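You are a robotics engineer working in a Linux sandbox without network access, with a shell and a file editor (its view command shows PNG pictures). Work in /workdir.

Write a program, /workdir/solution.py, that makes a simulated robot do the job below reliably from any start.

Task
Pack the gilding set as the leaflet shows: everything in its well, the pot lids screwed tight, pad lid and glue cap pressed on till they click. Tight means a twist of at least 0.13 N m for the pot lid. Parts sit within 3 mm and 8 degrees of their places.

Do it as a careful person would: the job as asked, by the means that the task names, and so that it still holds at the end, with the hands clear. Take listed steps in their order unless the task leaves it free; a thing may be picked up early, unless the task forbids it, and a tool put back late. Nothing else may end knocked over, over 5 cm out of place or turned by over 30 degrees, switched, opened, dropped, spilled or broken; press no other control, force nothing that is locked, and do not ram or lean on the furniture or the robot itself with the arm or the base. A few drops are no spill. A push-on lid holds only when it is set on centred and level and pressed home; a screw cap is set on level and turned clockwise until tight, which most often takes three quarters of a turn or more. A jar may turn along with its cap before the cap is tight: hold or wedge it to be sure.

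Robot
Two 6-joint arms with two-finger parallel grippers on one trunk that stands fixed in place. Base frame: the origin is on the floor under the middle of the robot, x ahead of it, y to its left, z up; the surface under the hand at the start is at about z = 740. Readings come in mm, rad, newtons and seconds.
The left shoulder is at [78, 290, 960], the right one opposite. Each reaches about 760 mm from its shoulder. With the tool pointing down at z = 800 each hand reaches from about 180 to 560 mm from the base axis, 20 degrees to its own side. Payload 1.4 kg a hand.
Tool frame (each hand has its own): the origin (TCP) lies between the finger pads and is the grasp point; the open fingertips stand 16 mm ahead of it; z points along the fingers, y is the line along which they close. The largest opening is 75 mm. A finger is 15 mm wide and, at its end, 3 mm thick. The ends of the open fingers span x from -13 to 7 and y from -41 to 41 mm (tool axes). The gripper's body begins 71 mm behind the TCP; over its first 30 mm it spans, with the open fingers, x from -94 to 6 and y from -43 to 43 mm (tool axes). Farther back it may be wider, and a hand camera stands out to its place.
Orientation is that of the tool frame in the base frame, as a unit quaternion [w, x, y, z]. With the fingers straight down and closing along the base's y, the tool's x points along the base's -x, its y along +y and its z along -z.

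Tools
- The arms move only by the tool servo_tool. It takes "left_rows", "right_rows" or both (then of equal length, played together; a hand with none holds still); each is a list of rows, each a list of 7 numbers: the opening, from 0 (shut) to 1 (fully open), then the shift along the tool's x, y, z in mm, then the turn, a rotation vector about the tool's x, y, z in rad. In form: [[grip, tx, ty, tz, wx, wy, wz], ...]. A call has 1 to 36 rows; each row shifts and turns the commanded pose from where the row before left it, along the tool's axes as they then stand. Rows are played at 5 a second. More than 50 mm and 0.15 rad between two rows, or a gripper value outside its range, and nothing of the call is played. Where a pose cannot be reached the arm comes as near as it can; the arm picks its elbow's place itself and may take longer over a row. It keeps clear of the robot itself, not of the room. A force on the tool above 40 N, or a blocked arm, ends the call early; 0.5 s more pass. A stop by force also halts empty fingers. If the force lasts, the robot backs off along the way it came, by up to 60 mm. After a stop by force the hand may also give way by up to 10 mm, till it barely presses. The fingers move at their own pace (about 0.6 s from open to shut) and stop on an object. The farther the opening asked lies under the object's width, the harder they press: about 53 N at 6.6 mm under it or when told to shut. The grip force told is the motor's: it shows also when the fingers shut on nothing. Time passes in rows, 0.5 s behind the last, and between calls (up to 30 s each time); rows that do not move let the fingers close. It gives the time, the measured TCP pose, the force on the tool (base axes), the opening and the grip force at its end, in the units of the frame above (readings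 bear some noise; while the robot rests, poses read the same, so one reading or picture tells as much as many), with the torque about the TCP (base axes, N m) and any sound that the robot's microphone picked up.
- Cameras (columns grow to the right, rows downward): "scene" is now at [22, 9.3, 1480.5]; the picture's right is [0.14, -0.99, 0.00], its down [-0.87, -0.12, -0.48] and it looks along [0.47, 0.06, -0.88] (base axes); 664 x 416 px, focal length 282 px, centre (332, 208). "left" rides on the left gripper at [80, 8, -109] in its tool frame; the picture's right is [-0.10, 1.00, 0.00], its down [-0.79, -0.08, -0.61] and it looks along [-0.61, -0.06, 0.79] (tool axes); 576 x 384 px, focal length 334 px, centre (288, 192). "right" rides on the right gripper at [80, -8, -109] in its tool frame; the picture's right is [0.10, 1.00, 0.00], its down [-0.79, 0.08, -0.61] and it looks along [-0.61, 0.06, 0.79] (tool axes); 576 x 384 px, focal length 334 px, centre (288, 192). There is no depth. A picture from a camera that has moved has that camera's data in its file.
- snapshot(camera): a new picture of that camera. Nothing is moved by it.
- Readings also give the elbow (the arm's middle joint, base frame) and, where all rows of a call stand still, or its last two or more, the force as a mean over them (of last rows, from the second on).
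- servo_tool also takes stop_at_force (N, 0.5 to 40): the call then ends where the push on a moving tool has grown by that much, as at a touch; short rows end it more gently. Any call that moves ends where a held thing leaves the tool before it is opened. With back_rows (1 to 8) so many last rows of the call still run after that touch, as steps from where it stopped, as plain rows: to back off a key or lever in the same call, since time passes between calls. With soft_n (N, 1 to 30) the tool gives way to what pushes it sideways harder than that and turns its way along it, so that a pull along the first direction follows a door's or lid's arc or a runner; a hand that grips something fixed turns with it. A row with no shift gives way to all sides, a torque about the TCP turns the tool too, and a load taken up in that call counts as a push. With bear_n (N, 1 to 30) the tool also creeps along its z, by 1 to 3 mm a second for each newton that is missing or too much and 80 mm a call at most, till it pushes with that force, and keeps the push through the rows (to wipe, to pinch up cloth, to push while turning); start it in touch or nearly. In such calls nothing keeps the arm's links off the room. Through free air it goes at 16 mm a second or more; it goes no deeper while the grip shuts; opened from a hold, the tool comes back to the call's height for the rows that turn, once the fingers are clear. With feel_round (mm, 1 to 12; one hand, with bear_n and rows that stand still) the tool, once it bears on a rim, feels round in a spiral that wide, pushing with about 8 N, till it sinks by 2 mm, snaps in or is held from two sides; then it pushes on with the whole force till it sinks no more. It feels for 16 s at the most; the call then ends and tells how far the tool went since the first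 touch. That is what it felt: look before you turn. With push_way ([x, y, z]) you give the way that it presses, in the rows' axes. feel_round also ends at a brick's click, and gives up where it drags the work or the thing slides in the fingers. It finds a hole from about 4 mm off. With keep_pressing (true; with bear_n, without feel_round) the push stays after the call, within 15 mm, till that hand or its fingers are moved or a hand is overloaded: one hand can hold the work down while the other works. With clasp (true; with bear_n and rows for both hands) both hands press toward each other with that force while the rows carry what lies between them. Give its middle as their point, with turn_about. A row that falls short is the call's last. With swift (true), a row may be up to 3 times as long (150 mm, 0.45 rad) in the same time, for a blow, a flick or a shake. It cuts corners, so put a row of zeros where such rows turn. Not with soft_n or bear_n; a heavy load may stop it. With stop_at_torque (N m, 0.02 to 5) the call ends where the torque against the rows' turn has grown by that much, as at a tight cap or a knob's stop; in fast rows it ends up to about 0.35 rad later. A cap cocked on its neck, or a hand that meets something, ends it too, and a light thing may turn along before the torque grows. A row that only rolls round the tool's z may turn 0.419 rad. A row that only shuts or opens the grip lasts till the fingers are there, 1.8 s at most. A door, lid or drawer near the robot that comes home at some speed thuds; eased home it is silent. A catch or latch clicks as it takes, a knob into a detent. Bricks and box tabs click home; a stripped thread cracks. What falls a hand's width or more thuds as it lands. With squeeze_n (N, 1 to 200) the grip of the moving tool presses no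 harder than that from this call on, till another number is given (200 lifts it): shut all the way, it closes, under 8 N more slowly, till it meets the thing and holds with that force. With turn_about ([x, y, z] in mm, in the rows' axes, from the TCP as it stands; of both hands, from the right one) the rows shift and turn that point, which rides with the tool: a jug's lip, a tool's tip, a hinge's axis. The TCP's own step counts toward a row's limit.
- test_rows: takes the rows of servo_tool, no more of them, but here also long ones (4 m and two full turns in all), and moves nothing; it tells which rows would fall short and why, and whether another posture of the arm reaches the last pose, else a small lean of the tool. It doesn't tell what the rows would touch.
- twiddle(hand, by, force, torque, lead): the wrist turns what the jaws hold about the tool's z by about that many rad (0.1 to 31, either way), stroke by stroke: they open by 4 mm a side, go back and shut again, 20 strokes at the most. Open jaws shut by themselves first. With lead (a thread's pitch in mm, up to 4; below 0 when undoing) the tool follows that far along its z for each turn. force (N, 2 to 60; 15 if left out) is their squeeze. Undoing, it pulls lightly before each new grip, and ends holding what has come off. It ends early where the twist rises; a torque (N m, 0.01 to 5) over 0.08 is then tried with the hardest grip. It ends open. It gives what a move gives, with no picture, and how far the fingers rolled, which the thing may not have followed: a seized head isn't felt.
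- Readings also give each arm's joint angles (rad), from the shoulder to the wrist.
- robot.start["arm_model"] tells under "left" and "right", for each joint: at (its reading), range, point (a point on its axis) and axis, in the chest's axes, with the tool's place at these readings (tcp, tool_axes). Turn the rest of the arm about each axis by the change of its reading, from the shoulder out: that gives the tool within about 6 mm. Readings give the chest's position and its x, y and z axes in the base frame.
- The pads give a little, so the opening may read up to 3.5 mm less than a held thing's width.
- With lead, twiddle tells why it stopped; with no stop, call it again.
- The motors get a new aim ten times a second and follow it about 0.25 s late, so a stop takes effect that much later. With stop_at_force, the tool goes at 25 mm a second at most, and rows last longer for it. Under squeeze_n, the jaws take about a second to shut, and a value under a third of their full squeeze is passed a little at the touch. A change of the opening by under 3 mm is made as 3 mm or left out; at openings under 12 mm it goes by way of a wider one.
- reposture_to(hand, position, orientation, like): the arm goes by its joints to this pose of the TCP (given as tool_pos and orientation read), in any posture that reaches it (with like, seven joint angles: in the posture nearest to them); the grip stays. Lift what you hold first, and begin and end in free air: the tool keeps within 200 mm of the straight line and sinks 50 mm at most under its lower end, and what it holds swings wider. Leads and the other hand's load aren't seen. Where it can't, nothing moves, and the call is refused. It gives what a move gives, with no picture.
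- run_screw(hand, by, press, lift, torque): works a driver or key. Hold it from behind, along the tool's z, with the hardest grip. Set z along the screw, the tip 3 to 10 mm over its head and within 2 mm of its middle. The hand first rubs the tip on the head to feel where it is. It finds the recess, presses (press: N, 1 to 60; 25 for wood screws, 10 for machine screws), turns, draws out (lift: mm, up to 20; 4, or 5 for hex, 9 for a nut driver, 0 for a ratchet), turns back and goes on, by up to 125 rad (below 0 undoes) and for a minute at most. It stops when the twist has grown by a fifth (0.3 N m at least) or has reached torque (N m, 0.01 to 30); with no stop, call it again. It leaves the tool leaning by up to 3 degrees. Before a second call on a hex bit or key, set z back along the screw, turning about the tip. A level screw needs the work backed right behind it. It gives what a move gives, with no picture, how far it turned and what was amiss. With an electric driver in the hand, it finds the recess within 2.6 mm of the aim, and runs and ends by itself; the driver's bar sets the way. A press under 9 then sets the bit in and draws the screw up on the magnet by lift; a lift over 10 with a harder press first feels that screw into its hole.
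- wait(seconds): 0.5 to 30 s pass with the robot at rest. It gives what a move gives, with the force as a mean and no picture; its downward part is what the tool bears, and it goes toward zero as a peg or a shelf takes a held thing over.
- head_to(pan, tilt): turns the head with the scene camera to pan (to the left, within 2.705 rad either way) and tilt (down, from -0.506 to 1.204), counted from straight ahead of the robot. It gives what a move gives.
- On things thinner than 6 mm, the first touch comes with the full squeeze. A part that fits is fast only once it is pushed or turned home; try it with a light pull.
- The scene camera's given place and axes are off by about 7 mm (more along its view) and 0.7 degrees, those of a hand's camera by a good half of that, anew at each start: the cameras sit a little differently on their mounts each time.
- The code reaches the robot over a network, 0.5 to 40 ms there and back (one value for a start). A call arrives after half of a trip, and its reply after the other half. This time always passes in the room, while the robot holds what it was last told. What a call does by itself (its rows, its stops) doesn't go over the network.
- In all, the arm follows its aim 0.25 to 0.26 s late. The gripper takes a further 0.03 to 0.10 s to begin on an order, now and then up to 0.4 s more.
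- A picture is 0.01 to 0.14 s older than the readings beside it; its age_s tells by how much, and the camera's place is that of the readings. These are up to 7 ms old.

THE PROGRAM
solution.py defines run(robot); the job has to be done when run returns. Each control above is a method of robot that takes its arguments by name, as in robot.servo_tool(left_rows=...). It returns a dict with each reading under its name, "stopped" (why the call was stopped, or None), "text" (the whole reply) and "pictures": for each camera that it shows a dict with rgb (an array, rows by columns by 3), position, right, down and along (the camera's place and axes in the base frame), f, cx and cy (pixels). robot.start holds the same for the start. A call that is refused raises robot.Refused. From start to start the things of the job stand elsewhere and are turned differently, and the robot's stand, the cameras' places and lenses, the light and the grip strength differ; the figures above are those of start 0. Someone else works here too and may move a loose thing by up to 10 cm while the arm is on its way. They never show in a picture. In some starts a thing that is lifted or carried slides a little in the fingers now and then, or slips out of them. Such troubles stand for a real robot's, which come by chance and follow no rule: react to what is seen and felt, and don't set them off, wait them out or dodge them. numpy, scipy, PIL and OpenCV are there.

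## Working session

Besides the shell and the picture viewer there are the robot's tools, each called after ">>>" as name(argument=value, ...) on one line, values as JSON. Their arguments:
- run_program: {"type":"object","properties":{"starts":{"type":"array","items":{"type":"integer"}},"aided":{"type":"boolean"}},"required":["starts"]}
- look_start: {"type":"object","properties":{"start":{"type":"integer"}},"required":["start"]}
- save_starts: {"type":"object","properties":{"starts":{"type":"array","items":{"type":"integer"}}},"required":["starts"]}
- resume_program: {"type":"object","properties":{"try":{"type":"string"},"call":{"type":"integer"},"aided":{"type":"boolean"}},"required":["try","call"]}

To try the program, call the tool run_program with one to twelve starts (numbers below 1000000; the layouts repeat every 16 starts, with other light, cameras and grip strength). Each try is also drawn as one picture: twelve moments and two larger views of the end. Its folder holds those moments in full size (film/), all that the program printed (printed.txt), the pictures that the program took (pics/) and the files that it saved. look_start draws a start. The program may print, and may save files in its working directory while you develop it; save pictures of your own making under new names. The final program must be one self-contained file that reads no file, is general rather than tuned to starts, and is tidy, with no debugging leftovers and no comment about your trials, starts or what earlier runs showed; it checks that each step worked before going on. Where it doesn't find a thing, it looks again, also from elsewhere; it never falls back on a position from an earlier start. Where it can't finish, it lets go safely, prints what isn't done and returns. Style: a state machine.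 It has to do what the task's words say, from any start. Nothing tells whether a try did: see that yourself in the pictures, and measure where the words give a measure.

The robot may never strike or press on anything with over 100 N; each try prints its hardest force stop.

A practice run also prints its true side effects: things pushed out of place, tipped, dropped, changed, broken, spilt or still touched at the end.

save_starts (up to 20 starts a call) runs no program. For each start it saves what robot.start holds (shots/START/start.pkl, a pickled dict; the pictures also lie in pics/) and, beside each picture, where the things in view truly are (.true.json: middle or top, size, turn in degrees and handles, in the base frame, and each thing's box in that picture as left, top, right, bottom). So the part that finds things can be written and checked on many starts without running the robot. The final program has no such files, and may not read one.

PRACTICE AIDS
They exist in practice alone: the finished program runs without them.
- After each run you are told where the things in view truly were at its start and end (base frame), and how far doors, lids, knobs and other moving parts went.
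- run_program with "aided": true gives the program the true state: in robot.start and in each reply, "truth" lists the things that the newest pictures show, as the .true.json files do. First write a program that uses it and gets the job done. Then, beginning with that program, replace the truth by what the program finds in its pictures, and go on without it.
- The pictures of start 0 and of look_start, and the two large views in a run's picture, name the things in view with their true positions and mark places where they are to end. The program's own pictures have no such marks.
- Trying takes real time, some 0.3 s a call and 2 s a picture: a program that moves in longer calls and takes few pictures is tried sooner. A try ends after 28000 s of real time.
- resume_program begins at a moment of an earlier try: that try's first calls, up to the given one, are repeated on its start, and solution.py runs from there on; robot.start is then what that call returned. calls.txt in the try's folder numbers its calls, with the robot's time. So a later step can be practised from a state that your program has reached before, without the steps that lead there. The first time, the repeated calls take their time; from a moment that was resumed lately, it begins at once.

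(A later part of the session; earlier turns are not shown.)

>>> resume_program(try="021_start8", call=974, aided=true)

```text
start 8: the program ran to its end; ended at 2095 s after 32 calls; force stops 0; side effects: none; picture: runs/023_start8/film.png
truly, at the start (base frame, mm): magenta flake pot middle [302.0, 140.0, 766.0], turned -59.0 degrees; gold flake pot middle [337.0, 467.0, 766.0], turned 173.0 degrees; blue flake pot middle [519.0, 544.0, 755.0], turned 5.0 degrees; green flake pot middle [263.0, 317.0, 766.0], turned -4.0 degrees; set sponge middle [302.0, -247.0, 752.0], turned 86.0 degrees; set sponge middle [339.0, -170.0, 763.0], turned 178.0 degrees; felt glue pad middle [549.0, -206.0, 760.0], turned 44.0 degrees; new star stamp middle [297.0, -185.0, 772.0], turned -90.0 degrees; new heart stamp middle [397.0, -185.0, 772.0], turned -90.0 degrees; tacky glue dropper middle [293.0, 16.0, 781.0], turned 152.0 degrees; stubby dusting brush middle [411.0, -246.0, 771.0], turned -41.0 degrees; pot lid middle [280.0, 502.0, 756.0], turned -92.0 degrees; pot lid middle [290.0, 400.0, 756.0], turned 50.0 degrees; pot lid middle [428.0, 490.0, 756.0], turned 170.0 degrees; pot lid middle [575.0, 450.0, 745.0], turned -98.0 degrees; glue pad lid middle [425.0, -113.0, 757.0], turned 34.0 degrees
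truly, at the end (base frame, mm): magenta flake pot middle [472.0, 252.0, 771.0], turned 177.0 degrees; gold flake pot middle [337.0, 467.0, 766.0], turned 173.0 degrees; blue flake pot middle [519.0, 544.0, 755.0], turned 5.0 degrees; green flake pot middle [263.0, 317.0, 766.0], turned -4.0 degrees; set sponge middle [302.0, -247.0, 752.0], turned 86.0 degrees; set sponge middle [339.0, -170.0, 763.0], turned 178.0 degrees; felt glue pad middle [397.0, 195.0, 772.0], turned -91.0 degrees; new star stamp middle [297.0, -185.0, 772.0], turned -90.0 degrees; new heart stamp middle [397.0, -185.0, 772.0], turned -90.0 degrees; tacky glue dropper middle [397.0, 68.0, 786.0], turned 53.0 degrees; stubby dusting brush middle [411.0, -246.0, 771.0], turned -41.0 degrees; pot lid middle [280.0, 502.0, 756.0], turned -92.0 degrees; pot lid middle [290.0, 400.0, 756.0], turned 50.0 degrees; pot lid middle [428.0, 490.0, 756.0], turned 170.0 degrees; pot lid middle [472.0, 252.0, 782.0], turned 74.0 degrees; glue pad lid middle [397.0, 195.0, 779.0], turned -1.0 degrees
```

```bash
cd /workdir; wc -l runs/023_start8/log.txt; head -60 runs/023_start8/log.txt | cut -c1-200; grep '!!' runs/023_start8/log.txt
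```

```text
28 runs/023_start8/log.txt
CHOOSE [974] t0 real0 dropper into its well
INSPECT [974] t0 real0 cap onto the dropper
   again cap v976 drift [ 0.5 -1.6 -1.1  0.2  0.6 -0.1] r1.04 moved 1 est-true [ 1.2 -1.1  0. ] tilt 90/89 yaw 66/65
   plan left final True pitch -52 z 20 to [403.8  86.6 798. ] margins 6.7 6.4
PICK [980] t2053 real12 cap onto the dropper
   keep cap v982 drift [ 1.2  1.3  0.4 -0.1 -0.2  0.1] True r0.98 est-true [1.2 0.1 0.3] tilt 90/89 yaw -114/65
   keep cap v985 drift [ 1.7  0.8 -0.2  0.2 -0.4  0.4] True r0.73 est-true [0.9 0.1 0.5] tilt 91/89 yaw -113/65
   gripped 15.1 off plan [ 0.2  0.  -1.9  0.2 -0.2 -0.2]
   watch cap v988 drift [ 1.6  0.1 -1.   0.3 -0.5  0.4] s1.05 n21 moved [-0.5  0.  -0.6  0.  -0.2  0. ] est-true [ 0.8 -0.4  0.7] tilt 90/89 yaw -114/65
COVER [988] t2064 real20 cap onto the dropper
   watch cap v990 drift [ 1.6  0.2  0.6 -0.   0.1  0.2] s1.00 n20 moved [ 0.1 -0.1 -0.1  0.  -0.1  0. ] est-true [-0.  -1.2  1.9] tilt 1/1 yaw 120/-99
   watch cap v992 drift [ 0.7 -1.2 -0.2 -0.   0.   0.1] s1.00 n20 moved [ 0.1  0.  -0.1  0.  -0.1  0. ] est-true [-0.1 -0.4  0.6] tilt 0/1 yaw 120/-99
   watch cap v994 drift [ 1.  -0.6 -0.2  0.   0.1  0.1] s0.97 n19 moved [ 0.  0. -0. -0. -0. -0.] est-true [-0.6 -1.2  0.7] tilt 0/1 yaw 120/-99
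     push [995] [-0.  -0.  -0.3] err [ 0.1 -2.4 14.7 -0.3 -0.  -0. ] F [-0.7 -0.4  0.6] T [-0.01  0.04  0.  ] w 15.0
     push [996] [-0.  -0.  -0.7] err [-1.2 -1.5  2.3 -0.   0.  -0.2] F [ 0.7 -1.7  0.1] T [-0.03  0.02 -0.02] w 15.0
     push [997] [-0.  -0.  -2.5] err [-0.9 -1.3  1.3 -0.1  0.1 -0.2] F [-0.2  0.3  3.5] T [-0.04  0.03 -0.01] w 15.0
PRESS [997] t2078 real40 cap onto the dropper
     push [998] [-0. -0. -5.] err [-0.9 -1.4  0.3  0.   0.2 -0.2] F [-0.1 -0.6  5.6] T [0.   0.05 0.01] w 15.0
     push [999] [-0. -0. -8.] err [-1.1 -1.9 -0.8 -0.1  0.4 -0.1] F [-0.7  1.4  9.1] T [-0.02  0.09 -0.03] w 15.0
  [1000 2082.5] servo_tool {'squeeze_n': 25} STOP: None | heard: snap
     push [1000] [ -0.  -0. -11.] err [-1.7 -1.5 -2.3  0.1  0.6 -0.1] F [-1.4  1.5 13.2] T [-0.05  0.09 -0.02] w 15.0
     push [1001] [-0. -0. -1.] err [-1.  -1.8  0.7  0.4 -0.1 -0.1] F [-0.8  0.4  2.2] T [ 0.03  0.   -0.01] w 15.0
     push [1002] [-0.  -0.  -0.4] err [-1.  -2.   0.9  0.4 -0.2 -0.1] F [-1.6  1.8  2.3] T [-0.05  0.06 -0.03] w 15.0
CHECK [1004] t2089 real55 cap onto the dropper
   sits cap v1005 drift [ 1.1  0.2 -0.6  0.2  0.   0.3] True [r0.95 e7.1 [ 0.4 -0.5  0.1] 1] [r1.00 e7.6 [-0.1 -0.9  2.2] 1] [r1.00 e7.6 [-0.2 -0.9  2.1] 2] [r0.97 e7.3 [-0.6 -1.3  4.4] 1] est-true [-
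CHOOSE [1005] t2089 real56 cap onto the dropper
REVIEW [1005] t2089 real56 cap onto the dropper
FINISH [1005] t2089 real56 cap onto the dropper
```

```bash
cd /workdir && wc -l src/*.py && cat src/p9_job.py
```

```text
   212 src/p1_geometry.py
   386 src/p2_vision.py
   174 src/p3_parts.py
   120 src/p4_room.py
   173 src/p4b_finding.py
   221 src/p5_arm.py
   119 src/p6_planning.py
   268 src/p7_bench.py
   154 src/p8_handling.py
   294 src/p9_job.py
  2121 total


# ----------------------------------------------------------------------------------------------------- the job

WELL_DEPTH = 12.0
MOST_CARRIES = 12
TIGHT = 0.32


class State(enum.Enum):
    """The states of the job; each is run by the method of the same name, which returns the next one."""
    FIND_ROOM = enum.auto()
    CALIBRATE = enum.auto()
    SURVEY = enum.auto()
    CHOOSE = enum.auto()
    SEARCH = enum.auto()
    INSPECT = enum.auto()
    PICK = enum.auto()
    SET_DOWN = enum.auto()
    INSERT = enum.auto()
    COVER = enum.auto()
    SCREW = enum.auto()
    PRESS = enum.auto()
    CHECK = enum.auto()
    RECOVER = enum.auto()
    REVIEW = enum.auto()
    FINISH = enum.auto()
    DONE = enum.auto()


@dataclass(eq=False)
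class Step:
    """A part goes into a well, or onto the part of its base step.  The height is its underside's over the tray."""
    name: str
    well: str
    height: float = -WELL_DEPTH
    turn: float = 0.0
    base: object = None
    part: Part = None
    carries: int = 0
    failures: int = 0
    done: bool = False

    def __str__(self):
        return f"{self.name} onto the {self.base.name}" if self.base else f"{self.name} into its well"


def leaflet_steps(colours):
    pots = [Step(f"{colour} pot", f"pot {index}") for index, colour in enumerate(colours)]
    pad, dropper = Step("pad", "pad", -5.0), Step("dropper", "dropper")
    return [*pots,
            *(Step("lid", pot.well, pot.height + 20.5, base=pot) for pot in pots),
            pad, *(Step("sponge", f"sponge {index}", turn=np.pi / 2) for index in range(2)),
            Step("pad lid", "pad", pad.height + 9.6, base=pad),
            Step("star", "star"), Step("heart", "heart"),
            Step("brush", "brush"), dropper,
            Step("cap", "dropper", dropper.height + 42.0, base=dropper)]


class Job:
    """The state machine."""

    def __init__(self, robot):
        self.robot = robot
        self.bench = Bench(robot)
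        self.steps = []
        self.step = None
        self.transfer = None
        self.hold = None
        self.mishaps = 0

    def run(self, state=State.FIND_ROOM):
        while state is not State.DONE:
            try:
                state = getattr(self, state.name.lower())()
            except (Mishap, self.robot.Refused) as trouble:
                print(f"{state.name}: {trouble}")
                self.mishaps += 1
                state = State.DONE if state is State.FINISH else State.RECOVER if self.mishaps < 40 else State.FINISH
        for step in self.steps:
            if not step.done:
                print(f"Not done: {step}")

    def goal(self, step):
        return self.bench.room.tray @ shift(*WELLS[step.well][0], step.height) @ spin(2, step.turn)

    def work_heights(self):
        """The height map without the step's part, and with its base only up to where the part sits."""
        step = self.step
        heights = self.bench.heights(but=[step.part, step.base and step.base.part])
        if step.base:
            pile(heights, step.base.part.corners, self.goal(step)[2, 3])
        return heights

    def failed(self, why):
        print(f"{self.step}: {why}")
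        self.step.failures += 1
        return State.CHOOSE

    def find_room(self):
        for pan, tilt in ((0.1, 1.0), (-0.15, 0.9), (0.35, 0.9), (0.0, 1.15)):
            if self.bench.find_room(pan, tilt):
                break
        if self.bench.room is None:
            print("Not done: the tray was not found")
            return State.FINISH
        return State.CALIBRATE

    def calibrate(self):
        views = []
        for arm in self.bench.arms:
            views += self.bench.calibrate(arm)
            if len(arm.errors.samples) < 5:
                raise Mishap(f"the {arm.hand} camera does not find the tray")
        self.steps = leaflet_steps(self.bench.label_colours(views))
        return State.SURVEY

    def survey(self):
        self.bench.find_missing(False)
        return State.CHOOSE

    def choose(self):
        steps = [step for step in self.steps if not step.done and step.carries < MOST_CARRIES and (not step.base or step.base.done)]
        if not steps:
            return State.REVIEW
        step = self.step = steps[0]
        if step.part not in self.bench.parts:
            free = [part for part in self.bench.parts if part.kind.name == step.name and all(other.part is not part for other in self.steps)]
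            if not free:
                return State.SEARCH
            step.part = min(free, key=lambda part: norm(part.middle - self.goal(step)[:3, 3]))
        return State.INSPECT

    def search(self):
        """Looks for a lost part: round where it was, then all over the table."""
        step, count = self.step, len(self.bench.parts)
        step.carries += 2
        if step.part:
            self.bench.find_near(step.part.middle)
        if len(self.bench.parts) == count:
            self.bench.find_missing(True)
        step.part = None
        return State.CHOOSE

    def inspect(self):
        """Looks closely at the step's part and plans its next carry."""
        step, bench = self.step, self.bench
        step.carries += 1
        if not bench.locate(step.part):
            bench.parts.remove(step.part)
            return State.SEARCH
        step.part.pose = squared_up(step.part)
        planner = Planner(bench.arms, bench.room, self.work_heights(), step.part, bench.random, min(0.7 * step.failures, 2))
        self.transfer = planner.plan(self.goal(step))
        return State.PICK if self.transfer else self.failed("no way to grip it")

    def pick(self):
        bench, part, arm, grasp = self.bench, self.step.part, self.transfer.arm, self.transfer.grasp
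        bench.approach(arm, arm.hover(part.pose @ grasp, bench.heights(), least=40), part.kind.width + REACH_IN)
        if not bench.keep_in_sight(arm, part, 5):
            return self.failed("it is not where it was")
        above = raised(part.pose @ grasp, max(part.corners[:, 2].max() + 4 - place_of(part.pose @ grasp, (0, 0, 16))[2], 8))
        arm.move(above)
        arm.settle(above, 2.5)
        arm.move(part.pose @ grasp, pace=10)
        if not bench.keep_in_sight(arm, part, 3):
            arm.rise(bench.heights(), 50)
            return self.failed("it is not between the fingers")
        arm.settle(part.pose @ grasp, 1.2)
        soft = part.kind.name == "sponge"
        arm.set_grip(0, 10 if soft else 25)
        if not (5 if soft else part.kind.width - 4.5) < arm.opening < part.kind.width + 2:
            raise Mishap(f"the fingers read {arm.opening} mm on the {part.kind.name}")
        self.hold = Hold(bench, arm, part)
        arm.rise(bench.heights(but=[part]), 15, self.hold.load)
        self.hold.watch(2.5)
        if not self.transfer.final:
            return State.SET_DOWN
        return State.COVER if self.step.base else State.INSERT

    def let_go(self):
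        hold, self.hold = self.hold, None
        hold.let_go(self.work_heights())

    def set_down(self):
        self.hold.set_down(self.transfer.target)
        self.hold = None
        return State.CHOOSE

    def insert(self):
        hold, goal, heights = self.hold, self.transfer.target, self.work_heights()
        hold.carry(goal, heights, 36)
        for attempt in range(3):
            if hold.insert(goal, heights, 3 * (attempt + self.step.failures)):
                break
            hold.push([(raised(goal, 22), np.zeros(3))], pace=8)
            hold.watch(2.5)
        self.let_go()
        return State.CHECK

    def cover(self):
        hold, goal = self.hold, self.transfer.target
        rim = self.step.base.part.corners[:, 2].max() - goal[2, 3]
        hold.carry(goal, self.bench.heights(but=[hold.part]), rim + 18)
        for _ in range(3):
            if hold.set_on(goal, rim, 5.5):
                if self.step.name != "lid":
                    return State.PRESS
                self.let_go()
                return State.SCREW
            hold.push([(raised(goal, rim + 10), np.zeros(3))], pace=8)
            hold.watch(2.5)
        raise Mishap(f"the {self.step.name} does not go on")

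    def screw(self):
        """Turns the lid clockwise, stroke by stroke, till it resists with twice the twist that counts as tight."""
        bench, lid, goal = self.bench, self.step.part, self.goal(self.step)
        plan = plan_strokes(bench.arms, self.work_heights(), goal)
        if plan is None:
            return self.failed("no room to turn it")
        arm, poses = plan
        centre, opening, tight = place_of(inv(poses[0]), goal[:3, 3]), lid.kind.width + 12, False
        bench.use(arm).grip = opening
        arm.travel(arm.hover(poses[0], bench.heights(), least=30), bench.heights())
        bench.look(arm)
        arm.move(raised(poses[0], 14))
        for _ in range(110 // (len(poses) - 1)):
            bench.look(arm)
            arm.settle(raised(poses[0], 14), 2.5)
            arm.move(poses[0], pace=8)
            arm.settle(poses[0], 1.3)
            arm.note_lag()
            arm.set_grip(0, 35)
            if abs(arm.opening - lid.kind.width + 1.5) > 3:
                raise Mishap("the lid is not between the fingers")
            arm.push([(pose, wrench(-2 * UP)) for pose in poses], centre, pace=12, stop_at_torque=TIGHT)
            for _ in range(4):
                if tight or arm.torque[2] < 0.14:
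                    break
                arm.push([(arm.pose, wrench(-2 * UP, -0.55 * UP))], centre, pace=4, rest=2)
                tight = arm.torque[2] > TIGHT
            arm.push([(arm.pose, NO_PUSH)], centre)
            arm.set_grip(opening)
            if tight:
                break
            reached = np.argmin(norm(gap(poses, arm.pose)[:, 3:], axis=1))
            arm.push([(raised(pose, 16), NO_PUSH) for pose in [arm.pose, *poses[reached::-3], poses[0]]], pace=17)
            arm.pushing = False
        arm.rise(bench.heights(), 50)
        return State.CHECK if tight else self.failed("it does not get tight")

    def press(self):
        """Presses the lid or cap straight down, harder and harder, till it clicks."""
        hold = self.hold
        start, clicked = hold.pose, False
        for force in np.arange(5, 34, 3.0):
            clicked = heard_click(hold.push([(hold.pose, -force * UP)], pace=8, rest=2, squeeze_n=max(25, 1.7 * force)))
            if clicked or norm(gap(start, hold.pose)[:2]) > 5:
                break
        hold.push([(hold.pose, -less * UP) for less in np.linspace(force, 1, 8)], pace=15)
        self.let_go()
        return State.CHECK if clicked else self.failed("no click")

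    def check(self):
        step, bench = self.step, self.bench
        step.done = bench.confirm(bench.look(bench.unparked[0]), step.part, self.goal(step))
        return State.CHOOSE if step.done else self.failed("it does not sit in its place")

    def recover(self):
        """Puts down what is still held, opens the fingers and lifts the hand clear."""
        hold, self.hold = self.hold, None
        if self.step:
            self.step.failures += 1
        for arm in self.bench.unparked:
            arm.push([(arm.pose, NO_PUSH)], rest=4)
            if hold and arm.opening > 4:
                hold.set_down(hold.origin)
            else:
                if hold:
                    hold.part.pose = upright(*hold.pose[:2, 3], self.bench.room.ground(hold.pose[:3, 3]))
                arm.set_grip(max(arm.grip, arm.opening + REACH_IN))
                arm.rise(self.bench.heights(), 30)
        return State.CHOOSE if self.steps else State.FIND_ROOM

    def review(self):
        return State.FINISH

    def finish(self):
        self.bench.use(None)
        return State.DONE


def run(robot):
    Job(robot).run()
```

```bash
cd /workdir && cat src/p7_bench.py src/p8_handling.py
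```

```text
# ------------------------------------------------------------------------------------------------- the bench

TALLEST_PART = 66.0


class Bench:
    """What is known of the room and the parts, and the ways of looking at them."""

    def __init__(self, robot):
        self.robot = robot
        self.arms = [Arm(robot, hand) for hand in SIDES]
        self.unparked = list(self.arms)
        self.room = None
        self.parts = []
        self.random = np.random.default_rng(0)

    def heights(self, but=()):
        """The height map of the room and the parts; while parts are unknown, they may be anywhere."""
        if self.room is None:
            return np.full(MAP_SHAPE, BOARD_TOP + TALLEST_PART, np.float32)
        heights = self.room.heights.copy()
        for part in self.parts:
            if part not in but:
                pile(heights, part.corners, part.corners[:, 2].max(), 1.5)
        return heights

    def blind_heights(self):
        return np.maximum(self.heights(), BOARD_TOP + TALLEST_PART)

    def use(self, arm):
        """Makes room for one arm, or for none, by parking the others."""
        for other in [other for other in self.unparked if other is not arm]:
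            other.travel(shift(270, 480 * other.side, 1000) @ FINGERS_DOWN, self.heights())
            self.unparked.remove(other)
        self.unparked = [arm] if arm else []
        return arm

    def approach(self, arm, pose, opening):
        """Takes the empty hand to a pose, if it can at a height that clears any part wherever it may be."""
        self.use(arm).grip = opening
        arm.travel(pose, self.heights() if arm.way(pose, self.blind_heights()) is None else self.blind_heights())

    def find_room(self, pan, tilt):
        """Looks for the tray and the leaflet with the head's camera."""
        self.use(None)
        self.robot.head_to(pan=pan, tilt=tilt)
        picture = self.robot.snapshot(camera="scene")["pictures"]["scene"]
        view = View(picture, camera_pose(picture))
        seen = find_tray(view)
        if seen is None:
            return False
        tray = upright(*seen[:2, 3], TRAY_TOP, heading(seen))
        leaflet = find_leaflet(View(picture, tray @ inv(seen) @ view.pose, white_balance(view)), tray)
        self.room = Room(tray, leaflet)
        return leaflet is not None

    def place_camera(self, arm, view, outline, reaches, spread, enough):
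        """Corrects a view's pose by the fixed edges in it; tells whether enough of them were found."""
        tray = self.room.tray
        outline = in_sight(outline, tray, view, self.parts)
        fit = fit_pose([view], tray, lambda *_: outline, reaches, spread, pivot=place_of(inv(tray), arm.pose[:3, 3]))
        if fit.share < 0.6 or fit.count < enough:
            return False
        view.pose = tray @ inv(fit.pose) @ view.pose
        return True

    def calibrate(self, arm):
        """Measures the hand camera's mount, its colours and the arm's errors; returns the views of the tray."""
        heights = self.blind_heights() + 15
        poses = np.concatenate([self.use(arm).viewpoints(place_of(self.room.tray, (u, v, 0)), 250, heights + 10, 0.2)
                                for u in (-70, 0, 70) for v in (-20, 30)])
        joints = arm.joints(poses)
        order = [np.argmin(norm(joints - joints.mean(0), axis=1))]
        arm.travel(poses[order[0]], heights)
        shots = []
        for opening in (25, 50, FULL_OPENING):
            arm.set_grip(opening)
            shots.append((arm.snapshot(), arm.opening))
        arm.mount, share = measure_mount(arm.side, shots)
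        arm.balance = white_balance(arm.view_of(shots[-1][0]))
        views = []
        while len(views) < 9 and len(order) < 15:
            arm.travel(poses[order[-1]], heights)
            view, rough = arm.look(), len(views) < 4
            if rough:
                view.pose = aim_at_tray(view, self.room.tray)
            reaches, spread = ((16, 10, 6, 3, 2, 1.5), [15] * 3 + [0.05] * 3) if rough else ((10, 6, 3, 2, 1.5), [3] * 3 + [0.01] * 3)
            if self.place_camera(arm, view, TRAY_OUTLINE, reaches, spread, 120):
                arm.errors.learn(arm.reported, arm.play, view.pose @ inv(arm.mount))
                views.append(view)
            order.append(np.argmax(norm((joints[:, None] - joints[order]) * [2, 2, 2, 1, 1, 0.6], axis=2).min(1)))
        return views

    def label_colours(self, views):
        """The colour of the label at each pot's well."""
        labels = apply(self.room.tray, [(u + along, LABEL_ROW, 0) for u in POT_WELLS for along in (-7, 0, 7)])
        votes = np.array([sum(sample(view.maps[colour] * view.open, view.project(labels)) for view in views).reshape(4, 3).sum(1)
                          for colour in POT_COLOURS])
        order = max(itertools.permutations(range(4)), key=lambda order: votes[order, range(4)].sum())
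        return [POT_COLOURS[index] for index in order]

    def look(self, arm, with_board=True):
        """A new view from a hand, its pose and the arm's corrected by the tray and the board."""
        view = arm.look()
        outline = TRAY_OUTLINE
        if with_board:
            outline = Outline.join([outline, board_outline(place_of(inv(self.room.tray), view.pose[:3, 3]))])
        view.placed = self.place_camera(arm, view, outline, (12, 6, 3, 2, 1.5), [2] * 3 + [0.007] * 3, 25 if with_board else 50)
        if view.placed:
            arm.drift = gap(arm.errors.true_pose(arm.reported, arm.play), view.pose @ inv(arm.mount))
        return view

    def missing_kinds(self, parts):
        return [kind for name, kind in KINDS.items() if sum(part.kind is kind for part in parts) < COUNTS[name]]

    def survey(self, arm, points, most, on_tray):
        """Looks at some points of the table from several sides and returns the parts that it sights there anew."""
        heights = self.blind_heights()
        low, high = points.min(0) - [230, 170, 0], points.max(0) + [40, 170, 0]
        x, y, z, yaw, pitch, bank = self.random.uniform([*low[:2], 840, -2.6, -0.6, -0.3], [*high[:2], 1010, 2.6, 0.6, 0.3], (5000, 6)).T
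        poses = spin(2, yaw) @ spin(1, pitch) @ spin(0, bank) @ FINGERS_DOWN
        poses[:, :3, 3] = np.column_stack([x, y, z])
        poses = self.use(arm).usable(poses, heights)
        coverage, need, sightings = arm.coverage(poses, points), np.ones(len(points)), []
        arm.set_grip(0)
        for _ in range(most if len(poses) else 0):
            best = np.argmax(coverage @ need)
            need *= 1 - 0.7 * coverage[best]
            arm.travel(poses[best], heights)
            known = self.parts + [sighting for sighting in sort_out(sightings, self.parts) if sighting.rating > CERTAIN]
            sightings += spot_parts(self.room, self.look(arm), self.missing_kinds(known), known,
                                    lambda spot: on_tray or self.room.ground(spot) < TRAY_TOP)
            if not self.missing_kinds(self.parts + [sighting for sighting in sort_out(sightings, self.parts) if sighting.rating > CERTAIN]):
                break
        return sightings

    def table_points(self, arm):
        """Points over the half of the table that is on an arm's side."""
        points = np.array([place_of(self.room.board, (-arm.side * u, v, 0)) for u in range(-20, 500, 30) for v in range(-215, 260, 30)])
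        return np.array([point for point in points if self.room.in_the_open(point, point + 500 * UP)])

    def go_and_see(self, part, slant, avoid=(), along=None):
        """Looks at a part from close by, at a slant, from a side not yet tried and along an axis if one is given."""
        heights, choices = self.heights(), []
        for arm, distance in itertools.product(self.arms, (185, 250)):
            poses = arm.viewpoints(part.middle, distance, heights, 0.25)
            eyes = (poses @ arm.mount)[:, :3, 3]
            ways = unit(eyes - part.middle)
            sight_lines = np.linspace(part.middle + 45 * ways, eyes, 20, axis=1)
            costs = (3 * abs(np.arccos(ways[:, 2]) - slant) + abs(poses[:, 2, 1]) + (distance > 200) + 0.4 * (arm not in self.unparked)
                     + 2 * (clearance(widened(heights, 10), np.eye(4), sight_lines) < 12) + abs(part.middle[1] - 300 * arm.side) / 400
                     + sum(2 * ramp(ways @ way, 0.75, 1) for way in avoid))
            if along is not None:
                costs += 3 * (1 - abs(ways @ along))
            choices += zip(costs, itertools.repeat(arm), poses)
        if not choices:
            raise Mishap(f"the {part.kind.name} can't be looked at")
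        _, arm, pose = min(choices, key=lambda choice: choice[0])
        self.approach(arm, pose, FULL_OPENING)
        return self.look(arm)

    def others(self, part, within=np.inf):
        """The other parts round one, without that on which it sits."""
        return [other for other in self.parts if 12 < norm((other.middle - part.middle)[:2]) < within]

    def follow_part(self, view, part, reach, tilt):
        """Fits a known part to a new view."""
        floor = TRAY_TOP if self.room.ground(part.middle) == TRAY_TOP else 0
        starts = [part.pose] + [shift(*offset) @ part.pose for offset in circle(0.6 * reach, corners=4 if reach > 3 else 0)]
        return max((sight(view, part.kind, pose, tilt, min(reach, 4), self.others(part, 160), floor) for pose in starts),
                   key=lambda sighting: sighting.evidence)

    def find_again(self, view, part):
        """The best sighting of a part near its known place, or else anywhere in the view."""
        others = self.others(part)
        sightings = [weighed(self.room, self.follow_part(view, part, 6, tilt_of(part)))]
        sightings += spot_parts(self.room, view, [part.kind], others, lambda spot: norm(spot - part.middle) < 170)
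        sightings = [sighting for sighting in sightings if all(norm(sighting.middle - other.middle) > 20 for other in others)]
        if not sightings:
            return None
        best = max(sightings, key=lambda sighting: sighting.evidence)
        loose = weighed(self.room, self.follow_part(view, best, 3, ANY_TILT)) if best.rating < CERTAIN else best
        best = max(best, loose, key=lambda sighting: sighting.evidence)
        return best if best.rating > PLAUSIBLE else None

    def locate(self, part):
        """Looks at a part from close by, from up to three sides, and tells whether it is there."""
        tried, best = [], None
        for _ in range(3):
            view = self.go_and_see(part, 0.6, tried)
            tried.append(unit(view.pose[:3, 3] - part.middle))
            seen = self.find_again(view, part)
            if seen and (best is None or seen.rating > best.rating):
                best, part.pose = seen, seen.pose
            if best and best.rating > CLEAR and norm(view.project(part.middle) - view.centre) < 190:
                break
        if best and part.kind.name == "cap" and lean(part.pose) > 1:
            self.find_mouth(part)
        return best is not None

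    def find_mouth(self, cap):
        """Looks at the ends of the lying cap, and turns its pose so that the hollow end is its underside."""
        end_over_end, tried, hollow = shift(z=cap.kind.size[2]) @ spin(0, np.pi), [], 0.0
        while len(tried) < (2 if abs(hollow) > 0.15 else 4):
            view = self.go_and_see(cap, 0.95, tried, cap.pose[:3, 2])
            tried.append(unit(view.pose[:3, 3] - cap.middle))
            seen, facing = self.follow_part(view, cap, 4, tilt_of(cap)), tried[-1] @ cap.pose[:3, 2]
            if seen.rating > PLAUSIBLE:
                hollow -= facing * hollowness(view, seen.pose @ end_over_end if facing > 0 else seen.pose)
        if hollow < 0:
            cap.pose = cap.pose @ end_over_end

    def keep_in_sight(self, arm, part, reach):
        """Corrects a part's pose from where the hand is; tells whether it is still there, as far as can be seen."""
        view = self.look(arm)
        seen = self.follow_part(view, part, reach, tilt_of(part))
        if seen.rating > PLAUSIBLE - 0.1:
            part.pose = seen.pose
            return True
        sight_line = np.linspace(part.middle, view.pose[:3, 3], 40)[4:]
        return sample(view.open, view.project(part.middle)) < 0.5 or clearance(self.room.heights, np.eye(4), sight_line) < 3

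    def adopt(self, sightings):
        """Takes new sightings among the known parts; the doubtful ones only after a closer look."""
        found = sort_out(sightings, self.parts)
        self.parts += found
        for sighting in found:
            if sighting.rating < CLEAR and not self.locate(sighting):
                self.parts.remove(sighting)

    def find_missing(self, on_tray):
        for _ in range(3):
            sightings = []
            for arm in sorted(self.arms, key=lambda arm: arm not in self.unparked):
                if self.missing_kinds(self.parts + [seen for seen in sort_out(sightings, self.parts) if seen.rating > CERTAIN]):
                    sightings += self.survey(arm, self.table_points(arm), 7, on_tray)
            self.adopt(sightings)

    def find_near(self, point):
        points = np.vstack([circle(radius, BOARD_TOP, 10) + point * [1, 1, 0] for radius in (15, 50, 85, 115)])
        arm = max(self.arms, key=lambda arm: arm.side * point[1])
        self.adopt(self.survey(arm, points, 4, True))

    def sits_at(self, view, part, goal):
        """Whether a view shows a part at its goal, in any turn that looks the same; None if it does not show it."""
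        kind, last = part.kind, part.pose
        part.pose = goal = min(goal @ YAWS[::24 // kind.symmetry], key=lambda pose: norm(gap(pose, last)[3:]))
        there, elsewhere = self.follow_part(view, part, 1.5, LEVEL), []
        for part.pose in (last, raised(goal, 5), raised(goal, 11)):
            elsewhere.append(self.follow_part(view, part, 3, ANY_TILT))
        best = max(elsewhere, key=lambda seen: seen.evidence)
        astray = norm(best.middle - place_of(goal, kind.middle)) > 4 or lean(best.pose) > 0.12
        if astray and best.rating > PLAUSIBLE and best.evidence > 1.35 * there.evidence:
            part.pose = best.pose
            return False
        part.pose = goal if there.rating > PLAUSIBLE - 0.1 else last
        return part.pose is goal or None

    def confirm(self, view, part, goal):
        """Whether a part is at its goal; if the given view does not say so, it is looked at from other sides."""
        tried, verdicts = [], [self.sits_at(view, part, goal)]
        while not verdicts[-1] and len(verdicts) < 4 and verdicts.count(False) < 2:
            tried.append(unit(view.pose[:3, 3] - part.middle))
            view = self.go_and_see(part, 0.7, tried)
            verdicts.append(self.sits_at(view, part, goal))
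        return bool(verdicts[-1])


# ---------------------------------------------------------------------------------------------------- handling

DIP_TILT = np.radians(9)


def seated_in_fingers(kind, held):
    """A part's pose in the tool frame, once the shut fingers have centred it and squared it up."""
    across = held[1, :3] * [1, 1, 0]
    if kind.symmetry != ROUND:
        across = np.sign(across) * (abs(across) == abs(across).max())
    pinch = place_of(inv(held), (0, 0, pad_depth(kind))) * (1 - abs(across) if kind.symmetry != ROUND else UP)
    turn = np.cross(held[:3, :3] @ unit(across), [0, 1, 0])
    centred = nudged(held @ shift(*pinch), np.append([0, -place_of(held, pinch)[1], 0], turn))
    return centred @ shift(*-pinch)


class Hold:
    """A part in an arm's fingers."""

    def __init__(self, bench, arm, part):
        self.bench, self.arm, self.part, self.origin = bench, arm, part, part.pose
        self.kind = sponge_kind(arm.opening) if part.kind.name == "sponge" else part.kind
        self.held = seated_in_fingers(part.kind, inv(arm.pose) @ part.pose)

    @property
    def pose(self):
        return self.arm.pose @ self.held

    @property
    def load(self):
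        return apply(self.held, self.kind.body.corners)

    def tool_for(self, pose):
        return pose @ inv(self.held)

    def watch(self, leeway=1.0, floor=0.0):
        """Takes a picture, and from it corrects the arm's pose and the part's place in the fingers."""
        arm, kind = self.arm, self.kind
        self.part.pose = self.pose
        view = self.bench.look(arm)
        guess, axes = self.pose, np.kron(np.eye(2), arm.pose[:3, :3])

        def outline_in(view, pose):
            outline = kind.outline(view, pose)
            return outline.where(apply(pose, outline.points)[:, 2] > floor)

        def fit(start, reaches, spread):
            return fit_pose([view], start, outline_in, reaches, axes @ np.diag(np.square(spread)) @ axes.T, guess, kind.middle)

        best = fit(guess, (3 * leeway, 2, 1.5), np.array([0.6 * leeway, 0.3, 0.6 * leeway, 0.004, 0.008 * leeway, 0.006]))
        usual = USUAL_SHARE.get(kind.name, 0.85)
        if best.share < 0.9 * usual:
            starts = [arm.pose @ shift(x, 0, z + pad_depth(kind)) @ spin(1, turn) @ shift(z=-pad_depth(kind)) @ self.held
                      for x, z in ((0, 0), (4, 3), (-4, -3), (-3, 4), (3, -4)) for turn in (0, -0.2, 0.2)]
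            slid = max((fit(start, (8, 4, 2, 1.5), [4, 0.4, 4, 0.006, 0.15, 0.008]) for start in starts), key=lambda fit: fit.count)
            if slid.count > 1.4 * best.count and slid.share > 0.85 * usual:
                best = slid
        self.held = inv(arm.pose) @ best.pose
        self.part.pose = best.pose
        return best

    def carry(self, target, heights, least):
        """Takes the part to some height over a pose."""
        arm = self.arm
        arm.travel(arm.hover(self.tool_for(target), heights, self.load, least), heights, self.load, pace=28)

    def line_up(self, target, steps):
        """Lowers the part to some heights over a pose in turn, looking at it before and after each."""
        for height in steps:
            self.watch()
            self.arm.move(self.tool_for(raised(target, height)), pace=9)
        self.watch()
        self.arm.settle(self.tool_for(raised(target, steps[-1])), 1.2)
        self.arm.note_lag()

    def push(self, stages, point=(0, 0, 0), pace=4.0, **options):
        """Goes through (pose of the part, force) stages; the force acts at a point of the part."""
        return self.arm.push([(self.tool_for(pose), wrench(force)) for pose, force in stages],
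                             place_of(self.held, point), pace, **options)

    def wiggle(self, pose, down, sideways):
        """Bears down on the part while pushing it round to all sides."""
        self.push([(pose, force) for force in [*circle(sideways, -down, 12), *circle(sideways, -down, 12)[:1], -down * UP]], pace=6)

    def height_over(self, pose):
        return place_of(self.pose, self.kind.middle)[2] - place_of(pose, self.kind.middle)[2]

    def dip(self, rim, toward, back, height, tilt):
        """The part's pose with its foot's edge `toward` some side lowest, set back from its place in the well's rim."""
        edge = self.edge(toward)
        return rim @ shift(*edge - back * toward + height * UP) @ from_vector([0, 0, 0, *tilt * np.cross(UP, toward)]) @ shift(*-edge)

    def edge(self, toward):
        return toward * self.kind.width / 2 if self.kind.symmetry == ROUND else np.sign(toward) * self.kind.size / 2

    def best_corner(self, rim, heights, whim):
        """The side of the well toward which the part and the hand have the most room to lean."""
        points = np.vstack([hand_points(self.arm.opening), apply(self.held, self.kind.body.corners[self.kind.body.corners[:, 2] > 20])])

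        def rating(toward):
            poses = self.tool_for(np.array([self.dip(rim, toward, back, height, DIP_TILT) for back, height in ((3, 30), (3, -4), (0, -4))]))
            room = sum(min(clearance(widened(heights, margin), poses, points).min(), 2) for margin in (0, 4))
            return room + 4 * min(self.arm.margin(poses).min(), 2) - poses[1, 2, 2] + whim * self.bench.random.random()

        sides = circle(1, corners=8)
        return max(sides if self.kind.symmetry == ROUND else sides[1::2], key=rating)

    def insert(self, goal, heights, whim):
        """Dips a corner of the part into its well, slides it home, rights it and lowers it; tells whether it went in."""
        depth = TRAY_TOP - goal[2, 3]
        rim = raised(goal, depth)
        toward = self.best_corner(rim, heights, whim)
        edge, along = self.edge(toward), rim[:3, :3] @ toward
        self.line_up(self.dip(rim, toward, 3, 0, DIP_TILT), (10, 2.5))
        self.push([(self.dip(rim, toward, 3, -4, DIP_TILT), -0.7 * UP)], edge)
        self.push([(self.dip(rim, toward, 0, -4, DIP_TILT), 1.2 * along + aside * np.cross(UP, along) - 0.7 * UP)
                   for aside in (0, 0.6, -0.6, 0)], edge)
        self.push([(goal, 0.8 * along - UP)], edge, pace=3)
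        self.push([(goal, -3 * UP)])
        for sideways in (1.2, 2.2):
            if self.height_over(goal) > 1.5:
                self.wiggle(goal, 2.0, sideways)
        return self.height_over(goal) < min(0.5 * depth, 4.5)

    def set_on(self, goal, rim, sunk):
        """Sets a lid level on a neck that stands `rim` higher than its goal; tells whether it sank to within `sunk`."""
        self.line_up(goal, (rim + 9, rim + 2.5))
        self.push([(raised(goal, rim - 3), -0.3 * UP)])
        for sideways in (0.5, 1.0, 1.5, 2.2):
            self.wiggle(raised(goal, sunk), 0.7, sideways)
            if self.height_over(goal) < sunk:
                break
        self.push([(raised(goal, sunk / 2), -2.5 * UP)])
        return self.height_over(goal) < sunk

    def let_go(self, heights):
        """Eases off, opens as far as there is room, and lifts the hand clear."""
        arm, width = self.arm, self.part.kind.width
        self.push([(self.pose, -0.4 * UP)], self.kind.middle, pace=8)
        self.part.pose = self.pose
        openings = width + np.arange(REACH_IN, LET_GO - 1, -2)
        room = [min(clearance(widened(heights, 2), arm.pose, hand_points(opening)), 0) for opening in openings]
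        arm.set_grip(openings[np.argmax(room)])
        arm.rise(self.bench.heights(), 50)

    def set_down(self, target):
        heights = self.bench.heights(but=[self.part])
        self.arm.rise(heights, 5, self.load)
        self.carry(target, heights, 20)
        self.line_up(target, (4,))
        self.push([(target, -1.5 * UP)], self.kind.middle)
        self.let_go(heights)
```

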